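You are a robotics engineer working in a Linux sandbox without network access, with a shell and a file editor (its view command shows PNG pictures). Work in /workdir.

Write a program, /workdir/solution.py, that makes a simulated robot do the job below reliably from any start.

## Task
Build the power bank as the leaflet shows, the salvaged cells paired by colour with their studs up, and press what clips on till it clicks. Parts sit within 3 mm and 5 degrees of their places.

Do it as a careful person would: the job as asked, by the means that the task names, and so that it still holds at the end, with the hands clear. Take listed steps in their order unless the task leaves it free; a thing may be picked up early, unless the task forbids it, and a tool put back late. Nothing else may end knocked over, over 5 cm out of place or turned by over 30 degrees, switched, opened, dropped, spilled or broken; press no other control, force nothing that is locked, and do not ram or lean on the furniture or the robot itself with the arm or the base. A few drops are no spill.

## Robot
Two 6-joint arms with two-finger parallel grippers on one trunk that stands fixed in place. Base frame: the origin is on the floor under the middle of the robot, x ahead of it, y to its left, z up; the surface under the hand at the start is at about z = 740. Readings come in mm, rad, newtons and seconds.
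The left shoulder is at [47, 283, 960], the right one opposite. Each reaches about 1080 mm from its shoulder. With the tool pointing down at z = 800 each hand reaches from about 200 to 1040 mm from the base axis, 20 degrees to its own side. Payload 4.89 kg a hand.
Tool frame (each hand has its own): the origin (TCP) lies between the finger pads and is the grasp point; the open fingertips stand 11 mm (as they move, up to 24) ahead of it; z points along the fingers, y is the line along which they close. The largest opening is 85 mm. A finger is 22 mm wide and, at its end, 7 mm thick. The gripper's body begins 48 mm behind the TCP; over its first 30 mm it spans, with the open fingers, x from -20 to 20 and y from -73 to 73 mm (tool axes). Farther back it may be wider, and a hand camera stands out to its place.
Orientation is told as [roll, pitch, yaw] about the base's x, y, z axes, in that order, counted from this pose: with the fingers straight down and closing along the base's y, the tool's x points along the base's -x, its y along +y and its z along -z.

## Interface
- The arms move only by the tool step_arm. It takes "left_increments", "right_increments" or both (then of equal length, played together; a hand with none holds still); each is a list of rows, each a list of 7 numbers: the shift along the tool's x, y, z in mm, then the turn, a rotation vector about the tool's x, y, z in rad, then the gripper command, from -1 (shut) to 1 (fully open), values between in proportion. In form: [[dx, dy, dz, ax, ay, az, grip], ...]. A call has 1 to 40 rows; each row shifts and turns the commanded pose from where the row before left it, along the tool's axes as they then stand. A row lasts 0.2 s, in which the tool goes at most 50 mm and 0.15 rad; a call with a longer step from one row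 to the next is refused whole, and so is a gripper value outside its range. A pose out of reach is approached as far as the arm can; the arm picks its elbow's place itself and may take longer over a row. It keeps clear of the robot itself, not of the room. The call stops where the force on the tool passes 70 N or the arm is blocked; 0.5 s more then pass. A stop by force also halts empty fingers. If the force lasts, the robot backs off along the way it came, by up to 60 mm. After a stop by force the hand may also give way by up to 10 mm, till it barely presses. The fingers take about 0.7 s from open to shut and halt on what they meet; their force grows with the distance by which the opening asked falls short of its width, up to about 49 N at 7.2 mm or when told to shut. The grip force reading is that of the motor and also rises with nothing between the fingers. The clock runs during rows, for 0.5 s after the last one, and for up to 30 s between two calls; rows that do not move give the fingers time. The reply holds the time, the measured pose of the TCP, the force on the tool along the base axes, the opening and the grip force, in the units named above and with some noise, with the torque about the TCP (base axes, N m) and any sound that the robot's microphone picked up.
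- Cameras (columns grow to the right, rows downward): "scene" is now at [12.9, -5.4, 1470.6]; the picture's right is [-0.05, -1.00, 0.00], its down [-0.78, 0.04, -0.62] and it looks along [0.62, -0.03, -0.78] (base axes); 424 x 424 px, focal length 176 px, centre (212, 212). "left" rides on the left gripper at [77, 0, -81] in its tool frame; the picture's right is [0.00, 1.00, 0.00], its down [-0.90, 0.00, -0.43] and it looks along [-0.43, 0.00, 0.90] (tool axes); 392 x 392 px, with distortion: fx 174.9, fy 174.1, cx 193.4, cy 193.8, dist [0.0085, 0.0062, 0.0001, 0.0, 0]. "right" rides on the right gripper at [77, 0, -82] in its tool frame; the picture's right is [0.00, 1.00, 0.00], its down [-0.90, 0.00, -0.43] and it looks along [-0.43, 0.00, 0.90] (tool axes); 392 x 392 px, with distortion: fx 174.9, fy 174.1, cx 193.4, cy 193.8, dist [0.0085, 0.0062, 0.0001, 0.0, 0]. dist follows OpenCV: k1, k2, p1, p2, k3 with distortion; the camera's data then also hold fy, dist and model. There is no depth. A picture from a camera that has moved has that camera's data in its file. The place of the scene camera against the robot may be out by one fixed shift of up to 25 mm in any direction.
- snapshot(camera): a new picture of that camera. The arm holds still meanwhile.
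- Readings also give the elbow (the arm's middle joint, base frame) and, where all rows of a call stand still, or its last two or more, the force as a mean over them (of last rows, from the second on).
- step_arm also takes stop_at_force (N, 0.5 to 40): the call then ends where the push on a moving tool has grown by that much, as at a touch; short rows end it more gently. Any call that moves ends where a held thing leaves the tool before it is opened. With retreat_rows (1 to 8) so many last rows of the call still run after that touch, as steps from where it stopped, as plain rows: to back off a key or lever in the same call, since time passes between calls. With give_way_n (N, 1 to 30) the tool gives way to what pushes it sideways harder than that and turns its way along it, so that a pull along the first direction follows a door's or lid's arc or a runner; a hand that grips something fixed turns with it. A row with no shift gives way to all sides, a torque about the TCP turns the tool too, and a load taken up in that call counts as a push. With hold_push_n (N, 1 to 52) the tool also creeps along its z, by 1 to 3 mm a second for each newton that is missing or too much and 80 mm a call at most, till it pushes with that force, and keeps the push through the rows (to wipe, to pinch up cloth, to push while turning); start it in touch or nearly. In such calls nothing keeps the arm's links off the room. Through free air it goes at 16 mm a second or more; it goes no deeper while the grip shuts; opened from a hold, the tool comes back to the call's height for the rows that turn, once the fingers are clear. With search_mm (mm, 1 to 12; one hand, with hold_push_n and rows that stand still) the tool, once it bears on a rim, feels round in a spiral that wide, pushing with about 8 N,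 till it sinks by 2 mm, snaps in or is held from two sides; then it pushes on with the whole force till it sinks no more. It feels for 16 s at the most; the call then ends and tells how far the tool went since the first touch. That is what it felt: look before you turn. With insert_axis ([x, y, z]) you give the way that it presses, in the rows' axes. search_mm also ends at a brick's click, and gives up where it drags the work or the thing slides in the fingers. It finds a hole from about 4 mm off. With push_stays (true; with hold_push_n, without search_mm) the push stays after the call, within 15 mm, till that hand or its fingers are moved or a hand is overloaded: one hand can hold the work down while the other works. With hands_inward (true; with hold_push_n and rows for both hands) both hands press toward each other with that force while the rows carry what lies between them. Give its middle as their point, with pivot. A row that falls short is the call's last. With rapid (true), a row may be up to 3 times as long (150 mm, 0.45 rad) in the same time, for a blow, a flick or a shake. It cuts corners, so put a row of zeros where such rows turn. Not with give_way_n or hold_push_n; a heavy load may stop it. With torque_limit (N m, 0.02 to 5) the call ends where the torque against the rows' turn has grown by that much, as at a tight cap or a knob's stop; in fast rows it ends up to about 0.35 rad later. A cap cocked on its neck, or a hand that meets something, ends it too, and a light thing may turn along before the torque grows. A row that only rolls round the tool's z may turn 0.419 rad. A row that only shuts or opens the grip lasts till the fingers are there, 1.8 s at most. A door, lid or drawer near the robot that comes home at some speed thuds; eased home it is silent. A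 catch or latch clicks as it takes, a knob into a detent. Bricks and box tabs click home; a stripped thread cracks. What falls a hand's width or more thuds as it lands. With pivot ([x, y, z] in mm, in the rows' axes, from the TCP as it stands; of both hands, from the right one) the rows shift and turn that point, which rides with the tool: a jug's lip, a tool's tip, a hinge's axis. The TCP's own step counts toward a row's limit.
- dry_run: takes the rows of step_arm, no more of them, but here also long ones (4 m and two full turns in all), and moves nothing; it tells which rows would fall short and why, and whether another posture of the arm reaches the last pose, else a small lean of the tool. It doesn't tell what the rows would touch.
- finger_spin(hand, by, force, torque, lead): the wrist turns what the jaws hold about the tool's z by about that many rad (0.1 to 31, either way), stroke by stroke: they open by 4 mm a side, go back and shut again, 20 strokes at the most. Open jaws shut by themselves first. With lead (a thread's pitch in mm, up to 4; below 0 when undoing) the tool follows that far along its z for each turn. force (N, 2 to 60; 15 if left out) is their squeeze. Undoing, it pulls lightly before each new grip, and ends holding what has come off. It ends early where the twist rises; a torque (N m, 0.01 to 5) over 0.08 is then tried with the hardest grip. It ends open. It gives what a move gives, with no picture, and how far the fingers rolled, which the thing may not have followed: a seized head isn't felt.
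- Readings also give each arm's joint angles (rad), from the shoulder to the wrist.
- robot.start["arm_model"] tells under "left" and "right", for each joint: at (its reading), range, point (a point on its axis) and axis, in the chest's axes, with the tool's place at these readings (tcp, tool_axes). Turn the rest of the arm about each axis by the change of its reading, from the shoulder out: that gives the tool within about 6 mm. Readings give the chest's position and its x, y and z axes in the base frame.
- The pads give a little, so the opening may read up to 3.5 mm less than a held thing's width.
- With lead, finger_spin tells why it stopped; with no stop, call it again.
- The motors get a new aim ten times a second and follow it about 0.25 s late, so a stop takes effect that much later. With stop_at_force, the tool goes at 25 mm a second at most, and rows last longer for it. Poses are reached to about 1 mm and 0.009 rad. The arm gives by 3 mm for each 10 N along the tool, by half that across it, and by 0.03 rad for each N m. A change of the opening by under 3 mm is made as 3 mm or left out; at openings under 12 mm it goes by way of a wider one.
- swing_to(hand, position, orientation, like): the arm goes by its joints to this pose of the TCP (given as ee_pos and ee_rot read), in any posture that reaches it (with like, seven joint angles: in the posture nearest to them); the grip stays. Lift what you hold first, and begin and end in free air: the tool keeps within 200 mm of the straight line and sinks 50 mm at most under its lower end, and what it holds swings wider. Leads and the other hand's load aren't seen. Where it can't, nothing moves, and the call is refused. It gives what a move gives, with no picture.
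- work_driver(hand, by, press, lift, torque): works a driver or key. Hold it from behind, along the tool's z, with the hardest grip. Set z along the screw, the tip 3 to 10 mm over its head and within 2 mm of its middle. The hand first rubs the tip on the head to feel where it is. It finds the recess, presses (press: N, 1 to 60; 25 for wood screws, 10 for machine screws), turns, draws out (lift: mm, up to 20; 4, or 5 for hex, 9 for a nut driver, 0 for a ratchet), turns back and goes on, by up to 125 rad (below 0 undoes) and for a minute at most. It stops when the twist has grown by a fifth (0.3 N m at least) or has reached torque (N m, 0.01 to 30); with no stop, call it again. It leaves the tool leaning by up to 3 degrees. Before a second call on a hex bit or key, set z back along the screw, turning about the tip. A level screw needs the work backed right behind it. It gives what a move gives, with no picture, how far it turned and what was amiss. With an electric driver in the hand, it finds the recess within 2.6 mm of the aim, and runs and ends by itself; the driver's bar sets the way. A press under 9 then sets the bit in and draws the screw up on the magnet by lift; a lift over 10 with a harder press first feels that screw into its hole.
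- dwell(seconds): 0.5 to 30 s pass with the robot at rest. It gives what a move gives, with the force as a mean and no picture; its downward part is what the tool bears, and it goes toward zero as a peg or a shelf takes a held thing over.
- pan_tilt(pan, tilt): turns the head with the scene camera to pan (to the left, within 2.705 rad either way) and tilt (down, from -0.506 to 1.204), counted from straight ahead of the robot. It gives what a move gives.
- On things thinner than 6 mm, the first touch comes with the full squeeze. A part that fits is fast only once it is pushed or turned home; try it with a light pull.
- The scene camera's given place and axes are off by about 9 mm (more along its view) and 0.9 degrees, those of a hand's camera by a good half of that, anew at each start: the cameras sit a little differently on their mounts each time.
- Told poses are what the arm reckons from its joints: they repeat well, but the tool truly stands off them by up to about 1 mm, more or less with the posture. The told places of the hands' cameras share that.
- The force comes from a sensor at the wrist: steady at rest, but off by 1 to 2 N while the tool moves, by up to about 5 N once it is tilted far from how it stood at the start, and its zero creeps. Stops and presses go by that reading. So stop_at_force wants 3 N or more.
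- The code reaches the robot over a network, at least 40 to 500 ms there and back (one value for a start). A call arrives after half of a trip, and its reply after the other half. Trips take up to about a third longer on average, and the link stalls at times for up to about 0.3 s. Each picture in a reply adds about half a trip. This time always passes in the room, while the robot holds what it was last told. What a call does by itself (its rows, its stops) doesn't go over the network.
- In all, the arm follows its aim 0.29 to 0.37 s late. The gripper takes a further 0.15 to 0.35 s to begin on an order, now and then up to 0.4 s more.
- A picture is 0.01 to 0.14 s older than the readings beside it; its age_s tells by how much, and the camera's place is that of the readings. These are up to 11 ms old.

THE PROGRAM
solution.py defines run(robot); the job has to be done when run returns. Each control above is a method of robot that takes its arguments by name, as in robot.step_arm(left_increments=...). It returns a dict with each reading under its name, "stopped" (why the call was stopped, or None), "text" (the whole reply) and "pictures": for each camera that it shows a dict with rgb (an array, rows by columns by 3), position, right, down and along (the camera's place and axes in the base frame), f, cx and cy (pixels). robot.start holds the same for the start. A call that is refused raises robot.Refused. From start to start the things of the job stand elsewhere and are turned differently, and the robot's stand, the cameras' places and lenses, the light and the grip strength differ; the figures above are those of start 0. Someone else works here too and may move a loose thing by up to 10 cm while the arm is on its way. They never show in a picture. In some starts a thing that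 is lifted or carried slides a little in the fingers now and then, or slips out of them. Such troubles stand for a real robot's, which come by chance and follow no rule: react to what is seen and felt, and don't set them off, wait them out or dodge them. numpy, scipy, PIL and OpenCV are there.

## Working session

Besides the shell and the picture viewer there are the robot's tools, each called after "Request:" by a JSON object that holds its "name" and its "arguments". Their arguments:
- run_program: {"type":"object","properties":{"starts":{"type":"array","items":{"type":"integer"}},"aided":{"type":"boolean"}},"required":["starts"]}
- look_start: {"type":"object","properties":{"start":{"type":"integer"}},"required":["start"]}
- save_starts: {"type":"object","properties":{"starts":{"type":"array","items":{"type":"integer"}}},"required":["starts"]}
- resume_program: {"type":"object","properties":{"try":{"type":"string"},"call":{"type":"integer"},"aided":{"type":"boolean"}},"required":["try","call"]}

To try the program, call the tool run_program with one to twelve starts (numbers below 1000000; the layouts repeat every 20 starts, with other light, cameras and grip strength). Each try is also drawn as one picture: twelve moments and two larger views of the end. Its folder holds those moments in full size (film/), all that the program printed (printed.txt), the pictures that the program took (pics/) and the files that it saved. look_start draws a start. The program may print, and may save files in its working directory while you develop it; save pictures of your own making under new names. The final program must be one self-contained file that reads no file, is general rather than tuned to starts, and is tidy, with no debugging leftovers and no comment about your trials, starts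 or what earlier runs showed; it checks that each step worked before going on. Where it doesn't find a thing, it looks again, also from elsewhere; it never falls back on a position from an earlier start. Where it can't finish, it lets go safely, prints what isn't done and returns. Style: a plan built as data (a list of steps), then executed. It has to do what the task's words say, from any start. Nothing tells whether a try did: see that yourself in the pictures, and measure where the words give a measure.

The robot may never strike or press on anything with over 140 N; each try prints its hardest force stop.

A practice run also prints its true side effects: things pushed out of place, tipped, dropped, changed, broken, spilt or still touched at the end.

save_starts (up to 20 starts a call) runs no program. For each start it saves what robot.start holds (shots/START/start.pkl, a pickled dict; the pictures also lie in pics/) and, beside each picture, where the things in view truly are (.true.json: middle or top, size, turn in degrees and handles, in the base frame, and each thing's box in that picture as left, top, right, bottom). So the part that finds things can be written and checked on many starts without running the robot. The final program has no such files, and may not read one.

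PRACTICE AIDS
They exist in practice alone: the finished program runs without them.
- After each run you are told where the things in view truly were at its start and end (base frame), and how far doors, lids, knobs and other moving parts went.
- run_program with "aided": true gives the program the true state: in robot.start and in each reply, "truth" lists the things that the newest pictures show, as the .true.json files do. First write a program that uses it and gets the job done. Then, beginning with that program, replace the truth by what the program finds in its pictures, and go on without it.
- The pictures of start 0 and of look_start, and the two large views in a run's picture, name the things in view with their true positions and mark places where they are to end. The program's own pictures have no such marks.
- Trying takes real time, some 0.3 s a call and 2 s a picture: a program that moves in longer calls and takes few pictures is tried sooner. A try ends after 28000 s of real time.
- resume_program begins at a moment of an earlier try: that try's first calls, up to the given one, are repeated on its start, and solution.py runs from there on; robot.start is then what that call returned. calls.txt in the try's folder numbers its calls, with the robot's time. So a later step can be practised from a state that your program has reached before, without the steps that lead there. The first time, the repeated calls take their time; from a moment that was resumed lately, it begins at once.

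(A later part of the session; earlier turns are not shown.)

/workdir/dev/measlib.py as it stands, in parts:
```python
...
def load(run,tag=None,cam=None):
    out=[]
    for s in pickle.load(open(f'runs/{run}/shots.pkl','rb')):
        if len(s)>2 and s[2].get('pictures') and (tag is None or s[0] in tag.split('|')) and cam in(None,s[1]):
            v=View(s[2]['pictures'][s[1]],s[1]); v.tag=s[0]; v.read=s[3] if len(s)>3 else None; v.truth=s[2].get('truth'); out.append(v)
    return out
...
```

```bash
cd /workdir && cat dev/tl.py dev/t1.py dev/t4.py dev/e3.py dev/m8.py lg mont.py; ls runs; ls runs/014_start21 | head -30; ls shots/0
```

```text
import pickle,glob,sys,os,time
import numpy as np
for f in sorted(glob.glob('/workdir/src/*.py')): exec(compile(open(f).read(),f,'exec'))
np.set_printoptions(suppress=True,precision=2,linewidth=200)
RUNS=sorted(glob.glob('/workdir/runs/01[45]_*'),key=lambda r:r[-2:])
def toolpose(r,h): return pose(r[h+'_ee_pos'],Rotation.from_euler('xyz',r[h+'_ee_rot']).as_matrix())@DOWN
class Cam:
    def __init__(s): s.mount=np.eye(4); s.white=np.ones(3)
def dataset(run):
    S=pickle.load(open(run+'/shots.pkl','rb')); cams={'left':Cam(),'right':Cam()}; V=[]; truth={}
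    if os.path.exists(run+'/cams.pkl'):
        for k,d in pickle.load(open(run+'/cams.pkl','rb')).items(): cams[k].__dict__.update(d)
    for tag,side,r,last in S[1:]:
        v=View(r['pictures'][side],cams[side]); v.tag=tag; v.side=side; v.rgb=r['pictures'][side]['rgb']
        v.hands=[Body(gripper(round(last[h+'_gripper_width'])),toolpose(last,h)) for h in cams]; V.append(v)
        for t in r['truth']: truth[t['name'],tuple(t['centre'])]=t
    return V,cams,list(truth.values())
def overlay(items,out='/workdir/v/a.png',half=40,scale=4,cols=4,others=[]):
    ims=[]
    for v,b,*lab in items:
        c=np.round(v.project(b.centre)).astype(int); M=np.array([[-scale,0,(half+c[0])*scale],[0,-scale,(half+c[1])*scale]],float)
        im=cv2.warpAffine(v.rgb[:,:,::-1].copy(),M,(2*half*scale,)*2,flags=cv2.INTER_CUBIC); im=(255*(im/255.)**.75).astype(np.uint8)
        p=v.edges_of(b,others)[0]
        for q in v.project(apply(b.pose,p)):
            a=np.round(M@[*q,1]).astype(int)
            if 0<=a.min() and a.max()<im.shape[0]-1: im[a[1]:a[1]+1+(scale>3),a[0]:a[0]+1+(scale>3)]=(0,255,255)
        if lab: cv2.putText(im,str(lab[0]),(2,12),0,.45,(255,255,0))
        ims.append(im)
    while len(ims)%cols: ims.append(ims[0]*0)
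    cv2.imwrite(out,np.vstack([np.hstack(ims[i:i+cols]) for i in range(0,len(ims),cols)]))
def euler(T): return Rotation.from_matrix(T[:3,:3]).as_euler('xyz',True)

def kind_of(name):
    if 'bank base' in name: return BASE_KIND
    if 'work board' in name: return None
    if 'round cell' in name: return KINDS.get(name.split()[0]+' cell')
    return next((k for n,k in KINDS.items() if name.endswith(n) or n in('fuse',) and n in name),None)
def true_body(t):
    k=kind_of(t['name'])
    if not k: return None
    m=k.model; R=turn(Z,t['yaw'])
    if k.name in('cover','handle'): R=R@turn(X,90)
    if k.name=='board': R=R@turn(Y,-90)
    if 'cell' in k.name and t['tilt']>45: R=turn(Z,t['yaw']-90)@turn(Y,90)
    b=Body(m,pose(t['centre'])@R@shift(*-m.centre)); b.kind=k; b.t=t
    b.flat=t['tilt'] in(0,89,90) and t['foot_top_z'][0]>=740
    if b.flat: b.pose=shift(z=(746 if t['foot_top_z'][0]>743 else 740)-b.bottom)@b.pose
    return b
exec(open('/workdir/dev/tl.py').read())
BARE=Model(*BASE.bodies,spacing=2)
for run in RUNS:
    V,cams,truth=dataset(run); b=[t for t in truth if 'bank base' in t['name']][0]['centre']
    for side in cams:
        cams[side].mount=np.eye(4); vs=[v for v in V if v.tag=='base' and v.side==side]
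        B=fit_edges(Body(BARE,shift(b[0]+4,b[1]-3,746)@turn(Z,-88)),vs,[],(20,20,.4,.01,.01,10),reaches=(14,12,10,8,6,4,3,2),camera=cams[side])
        B=fit_edges(Body(BASE,B.pose),vs,[],(20,20,.1,.01,.01,10),reaches=(2,2,1.5,1.5),camera=cams[side])
        P=grid(np.arange(-130,160,10),np.arange(-200,200,10),[0])+B.pose[:3,3]; C=[]
        for v in vs:
            px=v.project(P); ok=v.shows(px)&~v.hidden(unit(P-v.eye),np.inf,[B]); C.append(v.sample(px[None])[0][ok])
        cams[side].white=np.median(np.vstack(C),0); cams[side].origin=B.pose[:3,3]
        print(run[-2:],side,B.pose[:3,3],cams[side].white,[round(np.mean([v.pattern(Body(BASE,B.pose@turn(Z,a)),[]) for v in vs])) for a in(0,180)])
    pickle.dump({k:c.__dict__ for k,c in cams.items()},open(run+'/cams.pkl','wb'))
exec(open('/workdir/dev/tl.py').read())
items=[]
for run in RUNS:
    V,cams,truth=dataset(run); bodies=[b for b in map(true_body,truth) if b]; G=Ground(cams['left'].origin)
    fixed=[Body(m,pose(G.origin)) for m in NESTS+[LEAFLET]]
    for b in bodies:
        if b.kind is BASE_KIND or sys.argv[1:] and not any(k in b.kind.name for k in sys.argv[1:]): continue
        vs=[v for v in V if v.tag=='close %s %d %d'%(b.t['name'],*b.t['centre'][:2])]; t0=time.time()
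        F=recognise(b.kind,vs,b.centre+[4,-3,0],G,[o for o in bodies if o is not b]+fixed); f=F[0]
        d,a=apart(b.kind,b,f[3]); alt=[g for g in F if apart(b.kind,g[3],f[3])[1]>10][:2]
        if 'cell' not in b.kind.name or d>2 or a>3 or f[2]<.7: print(run[-2:],b.kind.name.ljust(10),'err %.1f %3.0f'%(d,a),'tilt',b.t['tilt'],round(angle(f[3].pose[:3,2],Z)),'| %.0f %.0f %.2f'%f[:3],' '.join('| %.0f %.0f %.2f (%d)'%(*g[:3],apart(b.kind,g[3],f[3])[1]) for g in alt),' %.1fs'%(time.time()-t0))
        if not b.flat: items+=[(v,f[3],run[-2:]) for v in vs]
if items: overlay(items,half=36,scale=3,cols=6)
def swing_twist(R):
    z=R[:,2]; ax=np.cross([0,0,-1.],z); s=np.linalg.norm(ax); sw=ax/max(s,1e-9)*np.arctan2(s,-z[2])
    Q=rot(-sw)@R@DOWN; return np.r_[sw[:2],np.arctan2(Q[1,0],Q[0,0])]
def go(h,T,w=85):
    a,b=swing_twist(h.cmd[:3,:3]),swing_twist(T[:3,:3]); d=T[:3,3]-h.cmd[:3,3]
    n=max(1,int(np.ceil(max(np.linalg.norm(d)/45,np.linalg.norm(b-a)/.135)))); rows=[]; P=h.cmd; p0=h.cmd[:3,3].copy()
    for i in range(1,n+1):
        c=a+(b-a)*i/n; Q=pose(p0+d*i/n,rot([*c[:2],0])@rot([0,0,c[2]])@DOWN); D=inv(P)@Q; rows.append([*map(float,D[:3,3]),*map(float,rotvec(D)),w/42.5-1]); P=Q
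    h.call(rows+[[0,0,0,0,0,0,w/42.5-1]]); h.cmd=T
    if h.last['stopped'] or np.linalg.norm(h.T[:3,3]-T[:3,3])>4: h.say('SHORT %s'%T[:3,3].round()); h.cmd=h.T.copy()
def aim(target,dist,yaw,pitch=0,u=0,v=0):
    R=rpy(0,pitch,yaw); C=np.array([[0,1,0],[-.902,0,-.431],[-.431,0,.902]]).T
    return pose(np.array(target)-R@C@unit([np.tan(u*DEG),np.tan(v*DEG),1])*dist-R@[77,0,-81.5],R)
def shot(h,T,tag):
    go(h,T); r=h.r.snapshot(camera=h.side); SH.append((tag,h.side,r,h.last)); return r
def run(robot):
    L=Hand(robot,'left');R=Hand(robot,'right'); truth={}
    SH.append(('start','left',robot.start,robot.start))
    for h,s in((L,1),(R,-1)):
        for x in(760,530):
            for t in shot(h,pose([x,s*230,1000],DOWN),'survey')['truth']: truth[t['name'],tuple(t['centre'])]=t
        go(h,pose([480,s*400,1000],DOWN))
    b=np.array([t for t in truth.values() if 'bank base' in t['name']][0]['centre'])
    for h,s in((L,1),(R,-1)):
        go(h,pose([b[0]-80,b[1]+s*60,950],DOWN))
        for a in((190,-85,0,0,5),(230,-40,0,-28,-10),(240,0,10,0,-32),(230,40,0,28,-10),(190,85,0,0,5),(220,0,-25,0,0)): shot(h,aim(b,*a),'base')
        todo=[t for t in truth.values() if any(k in t['name'] for k in('cell','plate','power board','fuse','cover','display','button','lens','handle')) and (t['centre'][1]>b[1])==(s>0)]
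        yaws=[-45,45]
        for t in sorted(todo,key=lambda t:s*t['centre'][1]):
            for yaw in yaws:
                T=aim(t['centre'],185,yaw,-12,0,-4); T[2,3]=max(T[2,3],845); shot(h,T,'close %s %d %d'%(t['name'],*t['centre'][:2]))
            yaws=yaws[::-1]
        go(h,pose([*h.cmd[:2,3],950],DOWN)); go(h,pose([480,s*400,1000],DOWN))
    pickle.dump(SH,open('shots.pkl','wb'))
from meas import *
import glob,sys
ims=[]; half=int(sys.argv[2]); sc=int(sys.argv[3]); cols=int(sys.argv[4])
for spec in sys.argv[1].split(','):
    st,key=spec.split(':')
    S=pickle.load(open(glob.glob('runs/01[45]_start'+st)[0]+'/shots.pkl','rb'))
    for s in S:
        if s[0].startswith('close') and key in s[0]:
            v=View(s[2]['pictures'][s[1]]); xy=list(map(float,s[0].split()[-2:])); t=[t for t in s[2]['truth'] if t['centre'][:2]==xy][0]; c=np.round(v.project(np.array(t['centre']))).astype(int)
            im=cv2.resize(v.rgb[c[1]-half:c[1]+half,c[0]-half:c[0]+half][::-1,::-1,::-1],None,fx=sc,fy=sc,interpolation=cv2.INTER_CUBIC); cv2.putText(im,st,(2,12),0,.45,(0,255,255)); ims.append(im)
while len(ims)%cols: ims.append(ims[0]*0)
cv2.imwrite('v/a.png',np.vstack([np.hstack(ims[i:i+cols]) for i in range(0,len(ims),cols)]))
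#!/bin/bash
cat $(ls -d /workdir/runs/* | tail -${1:-1} | head -1)/log.txt | sed 's/the commanded pose now lies[^|]*//; s/the force on the tool changed by as much as was asked//; s/stopped in row/STOP/; s/ (left hand)//;s/ (right hand)//' | cut -c1-${2:-330}
import sys,cv2,numpy as np
# mont.py out cols scale rot files...
out,cols,s,rot=sys.argv[1],int(sys.argv[2]),float(sys.argv[3]),sys.argv[4]
crop=None
fs=sys.argv[5:]
if fs[0].startswith('c='): crop=list(map(int,fs[0][2:].split(','))); fs=fs[1:]
ims=[]
for f in fs:
    im=cv2.imread(f)
    if crop: im=im[crop[1]:crop[3],crop[0]:crop[2]]
    if rot=='r': im=im[::-1,::-1]
    im=cv2.resize(im,None,fx=s,fy=s,interpolation=cv2.INTER_CUBIC if s>1 else cv2.INTER_AREA)
    cv2.putText(im,f.split('/')[-1][:-4],(2,12),0,0.45,(0,255,255),1)
    ims.append(im)
h=max(i.shape[0] for i in ims);w=max(i.shape[1] for i in ims)
rows=(len(ims)+cols-1)//cols
M=np.zeros((rows*h,cols*w,3),np.uint8)
for k,i in enumerate(ims): M[k//cols*h:k//cols*h+i.shape[0],k%cols*w:k%cols*w+i.shape[1]]=i
cv2.imwrite(out,M)
002_start0
003_start0
004_start0
005_start0
006_start0
007_start0
008_start0
009_start0
010_start0
011_start0
012_start0
013_start0
014_start21
014_start30
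015_start22
015_start23
015_start27
015_start33
015_start36
015_start38
calls.txt
cams.pkl
film
film.png
log.txt
pics
printed.txt
shots.pkl
solution.py
pics
start.pkl
```

```bash
cd /workdir && cat dev/lib1.py dev/lib2.py; python3 -c "
import pickle
s=pickle.load(open('shots/0/start.pkl','rb'))
for k,v in s.items():
    if k not in ('pictures',): print(k, v if k!='text' else '')
"; cat shots/0/pics/000_scene.true.json | head -80
```

```text
import pickle
LOG=open('log.txt','w')
def log(*a): print(*[np.round(x,2).tolist() if isinstance(x,(np.ndarray,float,list)) else x for x in a],file=LOG,flush=True)
DOWN=np.diag([-1.,1.,-1.])
def rpy(r,p,y): return Rotation.from_euler('xyz',[r,p,y],degrees=True).as_matrix()@DOWN
def tip(w): return 24.1-57+np.sqrt(57**2-(w/2-6)**2)
SH=[]
class Hand:
    def __init__(s,robot,side):
        s.r=robot;s.side=side;s.take(robot.start);s.cmd=s.T.copy();s.open=85
    def take(s,r):
        s.last=r;h=s.side
        s.T=pose(r[h+'_ee_pos'],Rotation.from_euler('xyz',r[h+'_ee_rot']).as_matrix()@DOWN); s.w=r[h+'_gripper_width'];s.F=r[h+'_force']
    def say(s,tag):
        r=s.last; extra=[l for l in r['text'].split('\n') if not l.startswith(('left','right','chest','head','time'))]
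        log(tag,s.T[:3,3],(rotvec(s.T[:3,:3]@DOWN)/DEG),'F',s.F,'w',s.w,'ff',r[s.side+'_finger_force'],'t',r['time'],' | '.join(extra))
    def call(s,rows,**k):
        s.take(s.r.step_arm(**{s.side+'_increments':rows},**k))
    def move(s,T,w=None,step=40,turn=.14,**k):
        if w is not None:s.open=w
        g=s.open/42.5-1; d=T[:3,3]-s.cmd[:3,3]; rv=rotvec(inv(s.cmd)@T)
        n=max(1,int(np.ceil(max(np.linalg.norm(d)/step,np.linalg.norm(rv)/turn)))); R=s.cmd[:3,:3];rows=[]
        for i in range(n):
            rows.append([*map(float,R.T@d/n),*map(float,rv/n),g]);R=R@rot(rv/n)
        for i in range(0,n,40):
            s.call(rows[i:i+40],**k)
            if s.last['stopped']:break
        s.cmd=T.copy()
        if s.last['stopped'] or np.linalg.norm(s.T[:3,3]-T[:3,3])>2.5:
            if not k: s.say('SHORT of %s'%T[:3,3].round(0))
            s.cmd=pose(s.T[:3,3],T[:3,:3] if k else s.T[:3,:3])
    def to(s,p,R=None,**k): s.move(pose(p,s.cmd[:3,:3] if R is None else R),**k)
    def by(s,d,**k): s.to(s.cmd[:3,3]+d,**k)
    def grip(s,w):
        s.open=w; s.call([[0,0,0,0,0,0,w/42.5-1]]*2)
    def push(s,f,n=5,**k):
        s.call([[0,0,0,0,0,0,s.open/42.5-1]]*n,hold_push_n=f,**k); s.cmd=pose(s.T[:3,3],s.cmd[:3,:3])
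    def snap(s,tag=''):
        r=s.r.snapshot(camera=s.side); SH.append((tag,s.side,r,s.last)); pickle.dump(SH,open('shots.pkl','wb'))
        s.truth=r.get('truth'); return r
    def look(s,target,dist,R,tag='',off=-20):
        c=np.array(target)-R@(np.array([-.431,0,.902])*dist+np.array([-.902,0,-.431])*off)
        s.to(c-R@[77,0,-81.5],R); return s.snap(tag)
def tell(h,*names):
    for t in h.truth:
        if any(n in t['name'] for n in names): log('  truth',t['name'],t['centre'],t['yaw'],t['tilt'],t['foot_top_z'])
MOUNT={'left':pose([-2.02,-6.79,-3.79],rot(np.array([-.52,.07,-.22])*DEG)),'right':pose([-.71,-3.83,-5.67],rot(np.array([-.43,.15,-.36])*DEG))}
def Rz(a): return rot([0,0,a*DEG])
def basemodel(x):
    P=[Prism(rect(0,0,126,58,3),0,17),Prism(rect(0,0,121,52,2),17,22)]
    for i in range(3):
        for s in(-1,1): P.append(Prism(circle(-44+i*27,s*13.5,9.2),22,68,edges=False))
    return Shape(P)
def findbase(h,B):
    vs=[]
    for yaw in (-25,25):
        r=h.look(B[:3,3]+[0,0,30],215,rpy(0,0,yaw),'base'); vs.append(View(r['pictures'][h.side],h.side))
    T,_,_=fit(vs,basemodel,{},B,MOUNT,free_pose=(0,1,5),sil=True,mask=nofingers,verbose=False)
    log('base',T[:3,3],rotvec(T)/DEG); return T
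def G(p,z,y): return pose(p,np.c_[np.cross(y,z),y,z])
def back(T,d): return T@pose([0,0,-d])
def up(T,d): return pose([0,0,d])@T
def pick(h,T,w,d=40):
    h.move(up(T,110),w); h.move(back(T,d)); h.move(T,step=15); h.grip(0); h.say('grip'); h.move(up(T,110))
def seat(h,T,tag,force=35,search=3):
    h.move(up(T,60)); h.move(up(T,12)); h.snap(tag+' hover'); log('goal',T[:3,3])
    h.by([0,0,-20],step=2,stop_at_force=5); h.say(tag+' touch')
    for f in (10,20,30,40):
        h.by([0,0,-18],step=1.5,stop_at_force=f); h.say(tag+' press %d'%f)
        if 'click' in h.last['text']: break
def views(h,c,tag,names=()):
    for yaw,p in((-50,-25),(0,-25),(50,-25),(0,20)): h.look(c,150,rpy(0,p,yaw),tag)
    tell(h,*names)
def seat(h,T,tag,forces=(10,20,30,40),hover=12):
    h.move(up(T,60)); h.move(up(T,hover)); h.snap(tag+' hover'); log('goal',T[:3,3])
    h.by([0,0,-hover-8],step=2,stop_at_force=5); h.say(tag+' touch')
    for f in forces:
        h.by([0,0,-28],step=1.5,stop_at_force=f); h.say(tag+' press %d'%f)
        if 'heard' in h.last['text']: break
def via(h,T,yaw0):
    h.to(T[:3,3],rpy(0,0,yaw0)); h.move(T)
stopped None
text 
time 0.0
left_ee_pos [506.0, 241.4, 1048.4]
left_ee_rot [0.0, 0.0, -0.002]
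left_force [0.0, 0.0, 0.0]
left_moment [0.0, 0.0, 0.0]
left_gripper_width 85.2
left_finger_force 0.1
left_joint angles [0.098, -0.045, 0.0, 1.859, 1.815, 1.571, 0.096]
left_elbow [40.2, 414.9, 1385.1]
right_ee_pos [594.6, -140.6, 1026.8]
right_ee_rot [0.0, 0.0, 0.0]
right_force [0.0, 0.0, 0.0]
right_moment [0.0, 0.0, 0.0]
right_gripper_width 85.2
right_finger_force 0.1
right_joint angles [0.258, 0.262, 0.0, 1.573, 1.833, 1.571, 0.258]
right_elbow [164.1, -384.9, 1371.1]
chest position [0.0, 0.0, 960.0]
chest axes [[1.0, 0.0, 0.0], [0.0, 1.0, 0.0], [0.0, 0.0, 1.0]]
head pan, tilt [-0.054, 0.899]
arm_model {'left': {'at': [0.09826, -0.0452, 0.0, 1.85895, 1.81427, 1.57062, 0.09687], 'range': [[-2.96706, 2.96706], [-1.65806, 1.95477], [0.0, 0.0], [0.03491, 2.86234], [-1.15192, 4.76475], [-2.96706, 2.96706], [-3.05433, 3.05433]], 'point': [[60.0, 420.0, 0.0], [46.5, 282.7, 0.0], [46.5, 282.7, 0.0], [40.2, 414.9, 424.6], [418.8, 377.6, 330.3], [406.4, 251.2, 330.3], [505.9, 241.3, 230.3]], 'axis': [[0.0, 0.0, -1.0], [0.0982, 0.9952, 0.0], [0.0, 0.0, 0.0], [0.0982, 0.9952, 0.0], [-0.0982, -0.9952, 0.0], [0.9952, -0.0982, 0.0006], [-0.0006, 0.0002, 1.0]], 'slides': [False, False, False, False, False, False, False], 'tcp': [506.0, 241.3, 88.3], 'tool_axes': [[-1.0, 0.0015, -0.0006], [0.0015, 1.0, -0.0002], [0.0006, -0.0002, -1.0]]}, 'right': {'at': [0.25779, 0.26093, 0.0, 1.57219, 1.83294, 1.57062, 0.25796], 'range': [[-2.96706, 2.96706], [-1.65806, 1.95477], [0.0, 0.0], [0.03491, 2.86234], [-1.15192, 4.76475], [-2.96706, 2.96706], [-3.05433, 3.05433]], 'point': [[60.0, -420.0, 0.0], [24.8, -286.6, 0.0], [24.8, -286.6, 0.0], [164.2, -385.3, 410.6], [530.3, -288.7, 309.0], [497.9, -165.9, 309.0], [594.6, -140.4, 208.9]], 'axis': [[0.0, 0.0, 1.0], [-0.255, 0.9669, 0.0], [0.0, 0.0,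 0.0], [-0.255, 0.9669, 0.0], [0.255, -0.9669, 0.0], [-0.9669, -0.255, 0.0002], [-0.0002, 0.0001, -1.0]], 'slides': [False, False, False, False, False, False, False], 'tcp': [594.6, -140.4, 66.9], 'tool_axes': [[-1.0, 0.0001, 0.0002], [0.0001, 1.0, 0.0001], [-0.0002, 0.0001, -1.0]]}}
{"time_s": 0.0, "things": [{"name": "green round cell", "centre": [577.0, 244.0, 778.0], "size": [18.0, 18.0, 65.0], "yaw": -47.0, "tilt": 0, "foot_top_z": [746.0, 811.0], "box": [152, 208, 159, 219]}, {"name": "green round cell", "centre": [669.0, 119.0, 778.0], "size": [18.0, 18.0, 65.0], "yaw": -23.0, "tilt": 0, "foot_top_z": [746.0, 811.0], "box": [179, 193, 184, 204]}, {"name": "pink round cell", "centre": [600.0, 283.0, 778.0], "size": [18.0, 18.0, 65.0], "yaw": -109.0, "tilt": 0, "foot_top_z": [746.0, 811.0], "box": [145, 205, 152, 216]}, {"name": "pink round cell", "centre": [559.0, 160.0, 778.0], "size": [18.0, 18.0, 65.0], "yaw": -90.0, "tilt": 0, "foot_top_z": [746.0, 811.0], "box": [169, 210, 175, 220]}, {"name": "blue round cell", "centre": [672.0, 259.0, 778.0], "size": [18.0, 18.0, 65.0], "yaw": -100.0, "tilt": 0, "foot_top_z": [746.0, 811.0], "box": [152, 195, 159, 205]}, {"name": "blue round cell", "centre": [630.0, 192.0, 778.0], "size": [18.0, 18.0, 65.0], "yaw": 39.0, "tilt": 0, "foot_top_z": [746.0, 811.0], "box": [164, 200, 170, 210]}, {"name": "white contact plate", "centre": [764.0, 276.0, 751.0], "size": [77.0, 50.0, 11.0], "yaw": -118.0, "tilt": 0, "foot_top_z": [746.0, 757.0], "box": [148, 187, 164, 197]}, {"name": "blue power board", "centre": [640.0, -108.0, 755.0], "size": [18.0, 44.0, 66.0], "yaw": -158.0, "tilt": 89, "foot_top_z": [745.0, 764.0], "box": [218, 198, 229, 209]}, {"name": "red fuse link", "centre": [423.0, 119.0, 744.0], "size": [35.0, 12.0, 8.0],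 "yaw": -153.0, "tilt": 0, "foot_top_z": [740.0, 748.0]}, {"name": "orange power bank cover", "centre": [666.0, -279.0, 775.0], "size": [126.0, 58.0, 72.0], "yaw": -14.0, "tilt": 90, "foot_top_z": [746.0, 804.0], "box": [246, 183, 262, 208]}, {"name": "charge display", "centre": [760.0, -99.0, 750.0], "size": [34.0, 18.0, 9.0], "yaw": -19.0, "tilt": 0, "foot_top_z": [746.0, 755.0]}, {"name": "green power button", "centre": [768.0, 192.0, 751.0], "size": [14.0, 14.0, 10.0], "yaw": 176.0, "tilt": 0, "foot_top_z": [746.0, 756.0]}, {"name": "white torch lens", "centre": [791.0, -45.0, 753.0], "size": [20.0, 20.0, 14.0], "yaw": -24.0, "tilt": 0, "foot_top_z": [746.0, 760.0]}, {"name": "black carrying handle", "centre": [552.0, -186.0, 752.0], "size": [96.0, 12.0, 22.0], "yaw": 27.0, "tilt": 90, "foot_top_z": [746.0, 758.0], "box": [234, 208, 248, 223]}, {"name": "power bank base", "centre": [649.0, 0.0, 757.0], "size": [126.0, 58.0, 22.0], "yaw": -90.0, "tilt": 0, "foot_top_z": [746.0, 768.0], "box": [192, 197, 216, 209]}, {"name": "beige work board", "centre": [759.0, 0.0, 747.0], "size": [680.0, 520.0, 15.0], "yaw": -90.0, "tilt": 0, "foot_top_z": [740.0, 755.0], "box": [136, 161, 272, 232]}]}
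```

View /workdir/runs/011_start0/film.png

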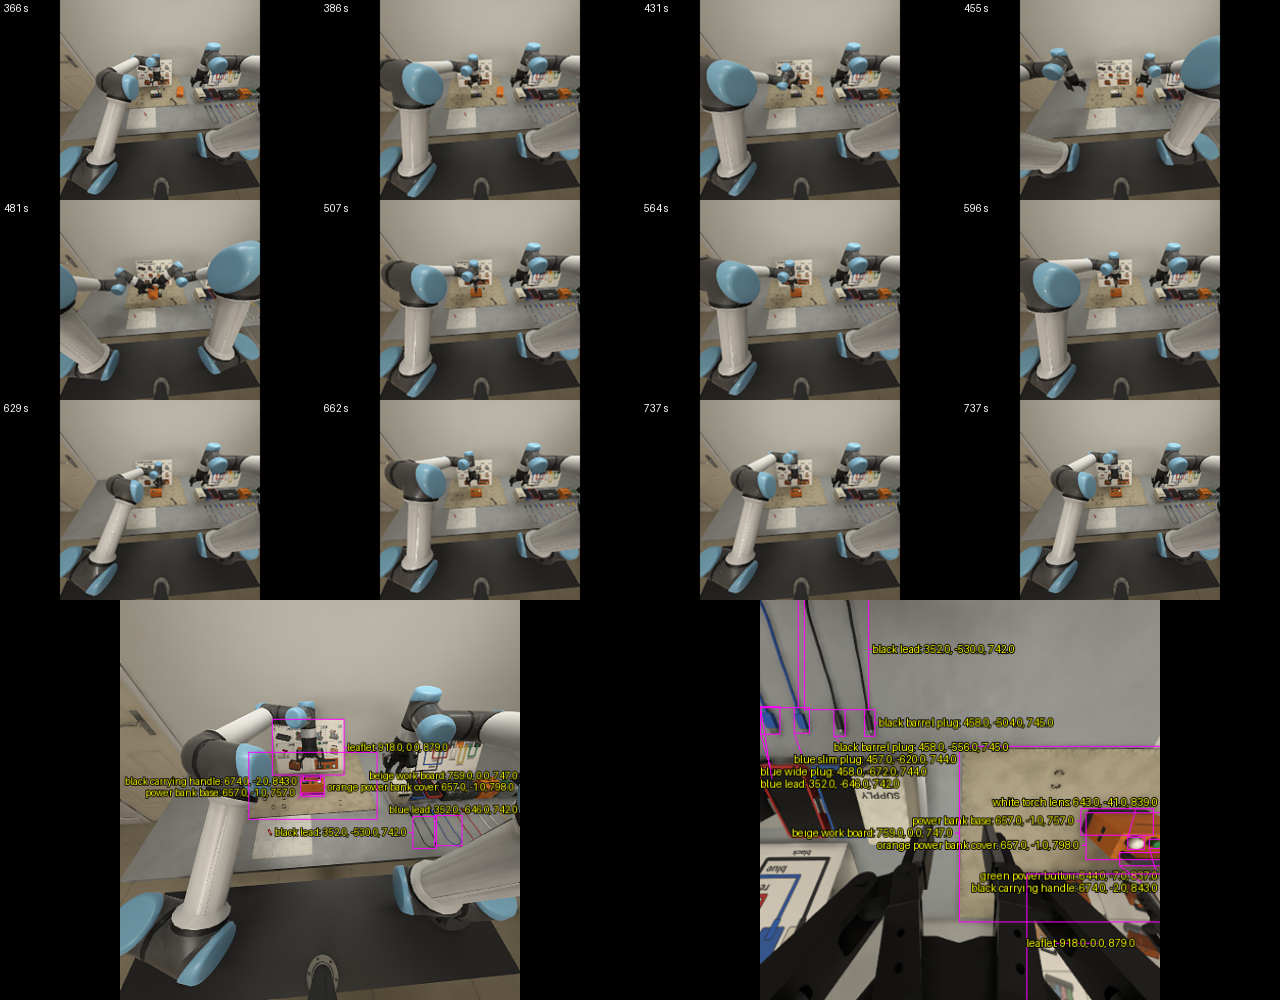

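```bash
cd /workdir && python3 - <<'E'
import json,glob
for s in range(20):
    T={}
    for f in glob.glob(f'shots/{s}/pics/*.true.json'):
        for t in json.load(open(f))['things']: T[t['name'],tuple(t['centre'])]=t
    b=[t for t in T.values() if 'bank base' in t['name']][0]['centre']
    print(s,b[:2],' '.join('%s(%d,%d%s)'%(t['name'].split()[0][0]+t['name'].split()[-1][:3],t['centre'][0]-b[0],t['centre'][1]-b[1],(',%d'%t['yaw'] if any(k in t['name'] for k in('cover','power board','handle')) else '')) for t in T.values() if 'base' not in t['name'] and 'work' not in t['name']))
E
```

```text
0 [649.0, 0.0] gcel(-72,244) gcel(20,119) pcel(-49,283) pcel(-90,160) bcel(23,259) bcel(-19,192) wpla(115,276) bboa(-9,-108,-158) rlin(-226,119) ocov(17,-279,-14) cdis(111,-99) gbut(119,192) wlen(142,-45) bhan(-97,-186,27)
1 [599.0, 0.0] gcel(-55,206) gcel(20,180) pcel(-6,277) pcel(-90,160) bcel(50,239) bcel(-17,141) wpla(118,231) bboa(-117,-283,76) rlin(-154,289) ocov(112,-139,-92) cdis(-44,-109) gbut(-54,30) wlen(-158,-211) bhan(43,-264,102)
2 [599.0, -100.0] gcel(-90,215) gcel(41,108) pcel(-40,300) pcel(-90,160) bcel(81,260) bcel(-25,196) wpla(115,190) bboa(-56,-123,-48) rlin(-159,120) ocov(92,-262,8) cdis(-129,-56) gbut(-158,3) wlen(-48,-184) bhan(95,-71,88) bplu(-191,-504)
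3 [649.0, -50.0] gcel(-67,213) gcel(27,90) pcel(-44,288) pcel(-88,99) bcel(18,243) bcel(-52,156) wpla(44,347) bboa(71,-83,-34) rlin(-126,136) ocov(112,-263,104) cdis(-132,-241) gbut(-100,-10) wlen(-76,-112) bhan(-3,-244,-170) bplu(-191,-504)
4 [649.0, 50.0] gcel(-90,215) gcel(33,187) pcel(-48,398) pcel(-90,160) bcel(32,258) bcel(-51,142) wpla(-90,57) bboa(-98,-297,-106) rlin(-160,146) ocov(116,-117,-98) cdis(-139,-199) gbut(-8,206) wlen(5,-299) bhan(-17,-129,61)
5 [649.0, -50.0] gcel(-90,215) gcel(64,66) pcel(23,247) pcel(-27,197) bcel(62,223) bcel(5,113) wpla(106,143) bboa(-120,-183,-4) rlin(-219,24) ocov(98,-124,88) cdis(119,-274) gbut(95,265) wlen(-22,-91) bhan(-88,-298,103)Traceback (most recent call last):
  File "<stdin>", line 6, in <module>
IndexError: list index out of range
```

```bash
cd /workdir && python3 - <<'E'
import json,glob
for s in range(6,20):
    T={}
    for f in glob.glob(f'shots/{s}/pics/*.true.json'):
        for t in json.load(open(f))['things']: T[t['name'],tuple(t['centre'])]=t
    b=[t for t in T.values() if 'bank base' in t['name']]
    if b: b=b[0]['centre']
    else:
        b=[t for t in T.values() if 'work board' in t['name']][0]['centre']; b=[b[0]-110,b[1]]
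    print(s,b[:2],' '.join('%s(%d,%d%s)'%(t['name'].split()[0][0]+t['name'].split()[-1][:3],t['centre'][0]-b[0],t['centre'][1]-b[1],(',%d'%t['yaw'] if any(k in t['name'] for k in('cover','power board','handle')) else '')) for t in T.values() if 'base' not in t['name'] and 'work' not in t['name']))
E
cat runs/011_start0/log.txt | cut -c1-220 | tail -50
```

```text
base [656.63, -2.21, 746.0] [0.0, 0.0, -88.96]
  truth charge display [760.0, -99.0, 750.0] -19.0 0 [746.0, 755.0]
grip [759.6, -99.5, 774.0] [-0.44, -0.22, -18.68] F [-0.2, -0.4, -0.3] w 18.0 ff 49.0 t 551.9 
goal [643.02, 31.55, 859.92]
display touch [643.2, 31.6, 862.7] [-0.09, -0.27, -89.21] F [0.1, -0.2, 1.2] w 18.0 ff 48.8 t 562.4 stopped in row 8 (left hand): the force on the tool changed by as much as was asked; the commanded pose now lies on the 
display press 10 [643.6, 31.4, 862.6] [-0.13, -0.41, -89.21] F [-0.3, -0.5, 2.2] w 18.0 ff 49.5 t 564.4 stopped in row 6 (left hand): the force on the tool changed by as much as was asked; the commanded pose now lies on 
display press 20 [643.5, 31.2, 860.3] [0.0, -0.27, -89.09] F [-0.3, -0.1, 0.3] w 18.0 ff 48.7 t 567.3 heard: snap, snap | stopped in row 10 (left hand): the force on the tool changed by as much as was asked; the commande
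  truth charge display [644.0, 32.0, 837.0] -89.0 0 [832.0, 841.0]
  truth power bank base [657.0, -2.0, 757.0] -89.0 0 [746.0, 768.0]
base [657.07, -2.13, 746.0] [0.0, 0.0, -88.85]
  truth green power button [768.0, 192.0, 751.0] 176.0 0 [746.0, 756.0]
grip [768.3, 191.5, 774.1] [-0.11, -0.11, -0.23] F [-0.1, -0.3, -0.6] w 13.6 ff 48.5 t 589.9 
goal [644.19, -8.39, 859.99]
button touch [642.9, -8.3, 861.6] [-0.13, -0.32, -88.92] F [-0.4, -0.8, 0.1] w 13.6 ff 48.6 t 601.0 stopped in row 9 (left hand): the force on the tool changed by as much as was asked; the commanded pose now lies on the 
button press 10 [643.2, -8.4, 861.6] [-0.13, -0.32, -88.92] F [-1.2, -0.4, 0.9] w 13.6 ff 48.9 t 602.9 stopped in row 5 (left hand): the force on the tool changed by as much as was asked; the commanded pose now lies on t
button press 20 [643.4, -8.2, 861.6] [-0.18, -0.54, -89.04] F [-0.5, -0.2, 1.2] w 13.6 ff 49.1 t 605.5 stopped in row 9 (left hand): the force on the tool changed by as much as was asked; the commanded pose now lies on t
button press 30 [643.6, -8.5, 860.6] [-0.13, -0.32, -88.98] F [-1.9, 0.2, 2.5] w 13.6 ff 48.7 t 608.9 heard: snap | stopped in row 13 (left hand): the force on the tool changed by as much as was asked; the commanded pose
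  truth green power button [644.0, -8.0, 837.0] 81.0 0 [832.0, 842.0]
  truth power bank base [657.0, -2.0, 757.0] -90.0 0 [746.0, 768.0]
base [656.24, -1.89, 746.0] [-0.0, -0.0, -90.45]
  truth white torch lens [791.0, -45.0, 753.0] -24.0 0 [746.0, 760.0]
grip [791.7, -44.7, 773.4] [-0.11, 0.0, 0.0] F [-0.1, 0.0, 0.0] w 20.0 ff 49.3 t 631.1 
goal [642.93, -41.79, 859.86]
lens touch [642.7, -41.4, 860.7] [-0.32, -0.49, -90.53] F [0.0, -0.7, 0.0] w 20.0 ff 48.5 t 642.4 stopped in row 9 (left hand): the force on the tool changed by as much as was asked; the commanded pose now lies on the ro
lens press 10 [642.8, -41.6, 860.7] [-0.32, -0.49, -90.53] F [0.0, -0.3, 0.1] w 20.0 ff 48.5 t 644.4 stopped in row 6 (left hand): the force on the tool changed by as much as was asked; the commanded pose now lies on the
lens press 20 [643.1, -41.6, 860.6] [-0.32, -0.49, -90.53] F [-0.3, -0.5, 1.6] w 20.0 ff 48.6 t 647.0 stopped in row 9 (left hand): the force on the tool changed by as much as was asked; the commanded pose now lies on th
lens press 30 [643.1, -41.7, 859.3] [-0.41, -0.85, -90.52] F [-1.1, -2.1, 0.9] w 20.0 ff 48.8 t 650.4 heard: snap | stopped in row 13 (left hand): the force on the tool changed by as much as was asked; the commanded pose
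  truth white torch lens [643.0, -41.0, 839.0] -114.0 0 [832.0, 846.0]
  truth power bank base [657.0, -1.0, 757.0] -91.0 0 [746.0, 768.0]
base [656.31, -0.99, 746.0] [-0.0, -0.0, -90.63]
SHORT of [ 520.  300. 1000.] [520.4, 301.8, 997.0] [-0.29, -0.11, -0.11] F [-0.5, -0.9, -0.9] w 85.2 ff 0.0 t 665.6 
[[0.89, 0.46, 0.0], [0.46, -0.89, -0.0], [0.0, 0.0, -1.0]]
SHORT of [ 590. -166.  772.] [589.9, -166.5, 776.3] [-0.21, 0.19, -152.69] F [-2.0, -0.1, 10.3] w 36.8 ff 1.3 t 674.8 
grip [589.8, -165.2, 777.9] [-0.04, 0.15, -152.69] F [-1.9, 2.1, 14.0] w 22.0 ff 49.1 t 676.8 
SHORT of [ 590. -166.  882.] [589.8, -165.4, 878.0] [0.28, -0.5, -152.69] F [-0.1, 0.8, 0.7] w 22.0 ff 49.1 t 678.5 
present [496.2, -6.9, 942.9] [45.32, -0.04, 0.21] F [-2.7, 0.8, 0.3] w 22.0 ff 49.0 t 688.1 
  truth black carrying handle [539.0, 11.0, 925.0] -180.0 44 [913.0, 937.0]
expect [540.0, 7.78, 927.78]
take [542.9, 25.8, 943.8] [-44.58, -0.29, -0.69] F [-0.7, 1.5, -4.1] w 12.0 ff 49.3 t 695.6 
goal [673.34, 1.83, 867.5]
handle touch [673.2, 2.1, 870.7] [-0.23, -0.22, 89.21] F [-0.4, 0.3, 0.5] w 12.0 ff 49.0 t 713.3 stopped in row 9 (left hand): the force on the tool changed by as much as was asked; the commanded pose now lies on the row
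handle press 10 [673.7, 2.0, 870.6] [0.09, 0.27, 89.15] F [-0.8, -0.2, 1.1] w 12.0 ff 48.6 t 715.4 stopped in row 6 (left hand): the force on the tool changed by as much as was asked; the commanded pose now lies on the r
handle press 20 [674.2, 2.2, 869.1] [-0.22, 0.23, 89.21] F [-0.8, 0.2, 0.8] w 12.0 ff 48.9 t 718.1 heard: snap | stopped in row 10 (left hand): the force on the tool changed by as much as was asked; the commanded pose no
  truth orange power bank cover [657.0, -1.0, 798.0] -91.0 0 [762.0, 835.0]
  truth charge display [644.0, 33.0, 837.0] -91.0 0 [832.0, 841.0]
  truth green power button [644.0, -7.0, 837.0] 81.0 0 [832.0, 842.0]
  truth white torch lens [643.0, -41.0, 839.0] -114.0 0 [832.0, 846.0]
  truth black carrying handle [674.0, -2.0, 843.0] -91.0 0 [832.0, 854.0]
  truth power bank base [657.0, -1.0, 757.0] -91.0 0 [746.0, 768.0]Traceback (most recent call last):
  File "<stdin>", line 9, in <module>
IndexError: list index out of range
```

```bash
cd /workdir && python3 dev/m8.py "21:cover,27:cover,36:cover,38:cover,22:cover,30:cover" 64 2 6 2>&1 | tail -3; PYTHONPATH=dev python3 dev/t4.py cover board button lens
```

```text
Traceback (most recent call last):
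  File "/workdir/dev/t4.py", line 1, in <module>
    exec(open('/workdir/dev/tl.py').read())
    ~~~~^^^^^^^^^^^^^^^^^^^^^^^^^^^^^^^^^^^
  File "<string>", line 3, in <module>
  File "/workdir/src/1_geometry.py", line 11, in <module>
    import cv2
ModuleNotFoundError: No module named 'cv2'
```

```bash
cd /workdir && python3 - <<'E'
import json,glob
for s in range(6,20):
    T={}
    for f in glob.glob(f'shots/{s}/pics/*.true.json'):
        for t in json.load(open(f))['things']: T[t['name'],tuple(t['centre'])]=t
    b=[t for t in T.values() if 'bank base' in t['name']]
    if b: b=b[0]['centre']
    else: b=[0,0]
    print(s,b[:2],' '.join('%s(%d,%d%s)'%(t['name'].split()[0][0]+t['name'].split()[-1][:3],t['centre'][0]-b[0],t['centre'][1]-b[1],(',%d'%t['yaw'] if any(k in t['name'] for k in('cover','power board','handle')) else '')) for t in T.values() if 'base' not in t['name'] and 'work' not in t['name']))
E
python3 dev/t4.py cover board button lens; python3 dev/m8.py "21:cover,27:cover,36:cover,38:cover,22:cover,30:cover" 80 2 4
```

```text
6 [0, 0] gcel(576,280) gcel(709,206) pcel(656,366) pcel(600,160) bcel(740,266) bcel(648,174) wpla(763,134) bboa(653,-56,-50) rlin(440,142) ocov(670,-253,92) cdis(502,-166) gbut(702,133) wlen(796,-152) bhan(729,-44,130) bplu(458,-454) bplu(458,-506)
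7 [649.0, 100.0] gcel(-56,232) gcel(4,111) pcel(-30,270) pcel(-54,195) bcel(18,239) bcel(-35,115) wpla(118,283) bboa(-148,-145,-144) rlin(-114,180) ocov(102,-149,-106) cdis(-78,-112) gbut(109,213) wlen(-90,-311) bhan(19,-272,69) bplu(-191,-504)
8 [599.0, 0.0] gcel(-62,204) gcel(62,127) pcel(-17,352) pcel(-90,160) bcel(117,249) bcel(-29,132) wpla(-127,301) bboa(-140,-157,-124) rlin(-135,55) ocov(-140,-278,0) cdis(102,-272) gbut(60,-44) wlen(118,-140) bhan(-140,-229,0) llea(269,0)
9 [599.0, 0.0] gcel(-90,215) gcel(101,196) pcel(-67,279) pcel(-90,160) bcel(111,254) bcel(0,100) wpla(94,323) bboa(-139,-286,-124) rlin(-157,164) ocov(86,-298,53) cdis(-46,-266) gbut(95,126) wlen(29,-162) bhan(88,-204,-4) llea(269,0)
10 [699.0, 100.0] gcel(-90,215) gcel(63,174) pcel(-33,373) pcel(-54,195) bcel(30,215) bcel(6,124) wpla(39,300) bboa(83,-257,147) rlin(-159,168) ocov(-78,-304,15) cdis(-54,-225) gbut(81,34) wlen(-20,-172) bhan(165,-269,-45)
11 [599.0, 0.0] gcel(-90,215) gcel(84,89) pcel(18,259) pcel(-76,124) bcel(66,221) bcel(10,120) wpla(106,-46) bboa(-140,-128,162) rlin(-114,271) ocov(137,-263,-178) cdis(95,-126) gbut(61,290) wlen(-142,-58) bhan(-141,-227,-156)
12 [0, 0] gcel(583,336) gcel(641,224) pcel(601,387) pcel(559,260) bcel(683,344) bcel(598,225) wpla(750,248) bboa(598,-194,-78) rlin(514,169) ocov(753,-209,-87) cdis(746,29) gbut(764,147) wlen(528,-156) bhan(581,-110,-5) bplu(458,-404) bplu(458,-456)
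13 [599.0, 0.0] gcel(-90,215) gcel(104,119) pcel(-42,296) pcel(-90,160) bcel(4,217) bcel(-64,91) wpla(31,309) bboa(-164,-89,-180) rlin(-129,7) ocov(-3,-126,-163) cdis(-103,-99) gbut(78,47) wlen(-44,-302) bhan(-9,-237,-19)
14 [599.0, 100.0] gcel(-90,215) gcel(117,82) pcel(-30,270) pcel(-47,110) bcel(39,181) bcel(6,98) wpla(105,145) bboa(-157,-87,176) rlin(-133,100) ocov(48,-172,-176) cdis(119,-65) gbut(-90,104) wlen(-26,-298) bhan(-120,-283,-125)
15 [599.0, -50.0] gcel(-53,212) gcel(19,124) pcel(-30,270) pcel(-90,160) bcel(-6,224) bcel(-30,160) wpla(-126,321) bboa(-121,-221,180) ocov(129,-303,179) cdis(-67,-106) gbut(117,103) wlen(99,-97) bhan(-58,-293,30) llea(269,0)
16 [599.0, -50.0] gcel(-90,215) gcel(96,119) pcel(-47,298) pcel(-70,115) bcel(12,201) bcel(-30,160) wpla(100,278) bboa(-86,-278,21) rlin(-133,225) ocov(106,-293,155) cdis(11,-98) gbut(131,27) wlen(-155,-147) bhan(102,-134,-81)
17 [649.0, 50.0] gcel(-90,215) gcel(54,139) pcel(-52,275) pcel(-90,160) bcel(23,255) bcel(5,131) wpla(117,95) bboa(38,-295,178) rlin(-146,247) ocov(151,-294,27) cdis(-78,-264) gbut(-70,87) wlen(132,-27) bhan(33,-184,-94)
18 [649.0, 0.0] gcel(-87,269) gcel(39,106) pcel(-20,331) pcel(-70,175) bcel(5,230) bcel(-35,198) wpla(106,314) bboa(84,-76,-60) rlin(-141,205) ocov(120,-276,157) cdis(-142,-272) gbut(-215,-22) wlen(61,-124) bhan(-25,-252,79)
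19 [599.0, 0.0] gcel(-90,215) gcel(-6,147) pcel(-30,270) pcel(-90,160) bcel(-13,207) bcel(-66,98) wpla(119,268) bboa(-145,-184,-159) rlin(-140,181) ocov(69,-221,10) cdis(-16,-116) gbut(117,153) wlen(-104,-269) bhan(135,-86,78)
21 board      err 0.6   0 tilt 89 90 | 1932 31 0.81 | 1795 12 0.72 (179) | 1774 8 0.71 (179)  0.3s
21 cover      err 1.7 180 tilt 90 90 | 10846 0 0.90 | 10852 -13 0.91 (179) | 10163 27 0.85 (179)  1.0s
21 button     err 1.1   0 tilt 0 0 | 167 0 0.77 | 166 0 0.80 (89) | 166 0 0.80 (90)  0.2s
21 lens       err 1.5  90 tilt 23 90 | 236 0 0.69 | 230 0 0.68 (153) | 219 0 0.64 (104)  0.2s
22 board      err 0.4   0 tilt 89 90 | 1999 21 0.84 | 1974 23 0.80 (179) | 1761 -1 0.71 (179)  0.3s
22 cover      err 2.2   1 tilt 90 90 | 10828 -6 0.91 | 10637 -49 0.90 (179) | 10627 -45 0.89 (179)  0.9s
22 button     err 1.9  90 tilt 0 90 | 149 0 0.73 | 149 0 0.73 (179) | 147 0 0.71 (98)  0.2s
22 lens       err 3.0  90 tilt 0 90 | 257 0 0.75 | 238 0 0.70 (87) | 235 0 0.69 (88)  0.2s
23 board      err 2.4   1 tilt 89 90 | 1644 36 0.70 | 1542 11 0.62 (179) | 1372 6 0.56 (179)  0.3s
23 cover      err 1.3   0 tilt 90 90 | 11097 16 0.93 | 11120 0 0.93 (179) | 10601 -14 0.88 (179)  0.9s
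23 button     err 1.9  90 tilt 0 90 | 142 0 0.69 | 142 0 0.69 (179) | 139 0 0.63 (89)  0.2s
23 lens       err 4.1  90 tilt 0 90 | 186 0 0.54 | 184 0 0.54 (170) | 181 0 0.53 (94)  0.2s
27 board      err 1.8 180 tilt 95 95 | 1811 9 0.75 | 1591 15 0.64 (179) | 1575 19 0.59 (166)  0.5s
27 cover      err 1.9 180 tilt 90 90 | 10823 16 0.90 | 10836 0 0.90 (179) | 10514 78 0.87 (179)  0.8s
27 button     err 1.6  90 tilt 0 90 | 150 0 0.74 | 150 0 0.74 (179) | 149 0 0.73 (57)  0.2s
27 lens       err 3.4  90 tilt 0 90 | 241 0 0.71 | 238 0 0.70 (178) | 226 0 0.66 (86)  0.2s
30 board      err 1.7   0 tilt 89 90 | 1820 26 0.77 | 1589 4 0.63 (179) | 1517 22 0.64 (178)  0.3s
30 cover      err 2.6   1 tilt 90 90 | 10817 -11 0.90 | 10849 -55 0.91 (179) | 10595 -45 0.89 (179)  0.9s
30 button     err 2.4  90 tilt 0 90 | 146 0 0.71 | 145 0 0.67 (90) | 145 0 0.71 (179)  0.2s
30 lens       err 3.0  90 tilt 0 90 | 212 0 0.63 | 207 0 0.55 (89) | 206 0 0.61 (177)  0.2s
33 board      err 2.9 171 tilt 88 89 | 1513 8 0.57 | 1438 5 0.55 (177)  0.2s
33 cover      err 1.1   1 tilt 90 90 | 10556 53 0.90 | 10326 21 0.88 (179) | 10286 9 0.88 (179)  1.0s
33 button     err 1.6  90 tilt 0 90 | 143 0 0.70 | 143 0 0.70 (179) | 140 0 0.69 (62)  0.3s
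33 lens       err 0.7   0 tilt 0 0 | 304 0 0.81 | 249 0 0.73 (89) | 244 0 0.72 (89)  0.2s
36 board      err 1.3   0 tilt 89 90 | 1821 32 0.76 | 1672 6 0.66 (179) | 1628 16 0.65 (179)  0.3s
36 cover      err 0.8 180 tilt 90 90 | 11290 -5 0.93 | 11028 -33 0.91 (179) | 10700 -50 0.88 (179)  1.1s
36 button     err 2.0  90 tilt 0 90 | 149 0 0.72 | 149 0 0.72 (179) | 147 0 0.72 (72)  0.2s
36 lens       err 2.1  90 tilt 35 90 | 209 0 0.62 | 208 0 0.61 (176) | 189 0 0.50 (89)  0.3s
38 board      err 0.9   0 tilt 89 90 | 1768 31 0.75 | 1685 9 0.68 (179) | 1436 -4 0.59 (179)  0.4s
38 cover      err 1.6 180 tilt 90 90 | 11340 10 0.94 | 11302 14 0.94 (179) | 11034 -55 0.92 (179)  1.0s
38 button     err 1.8  90 tilt 0 90 | 101 0 0.49 | 101 0 0.49 (179) | 97 0 0.47 (87)  0.2s
38 lens       err 3.6  90 tilt 0 90 | 262 0 0.77 | 257 0 0.75 (175) | 238 0 0.63 (89)  0.3s
```

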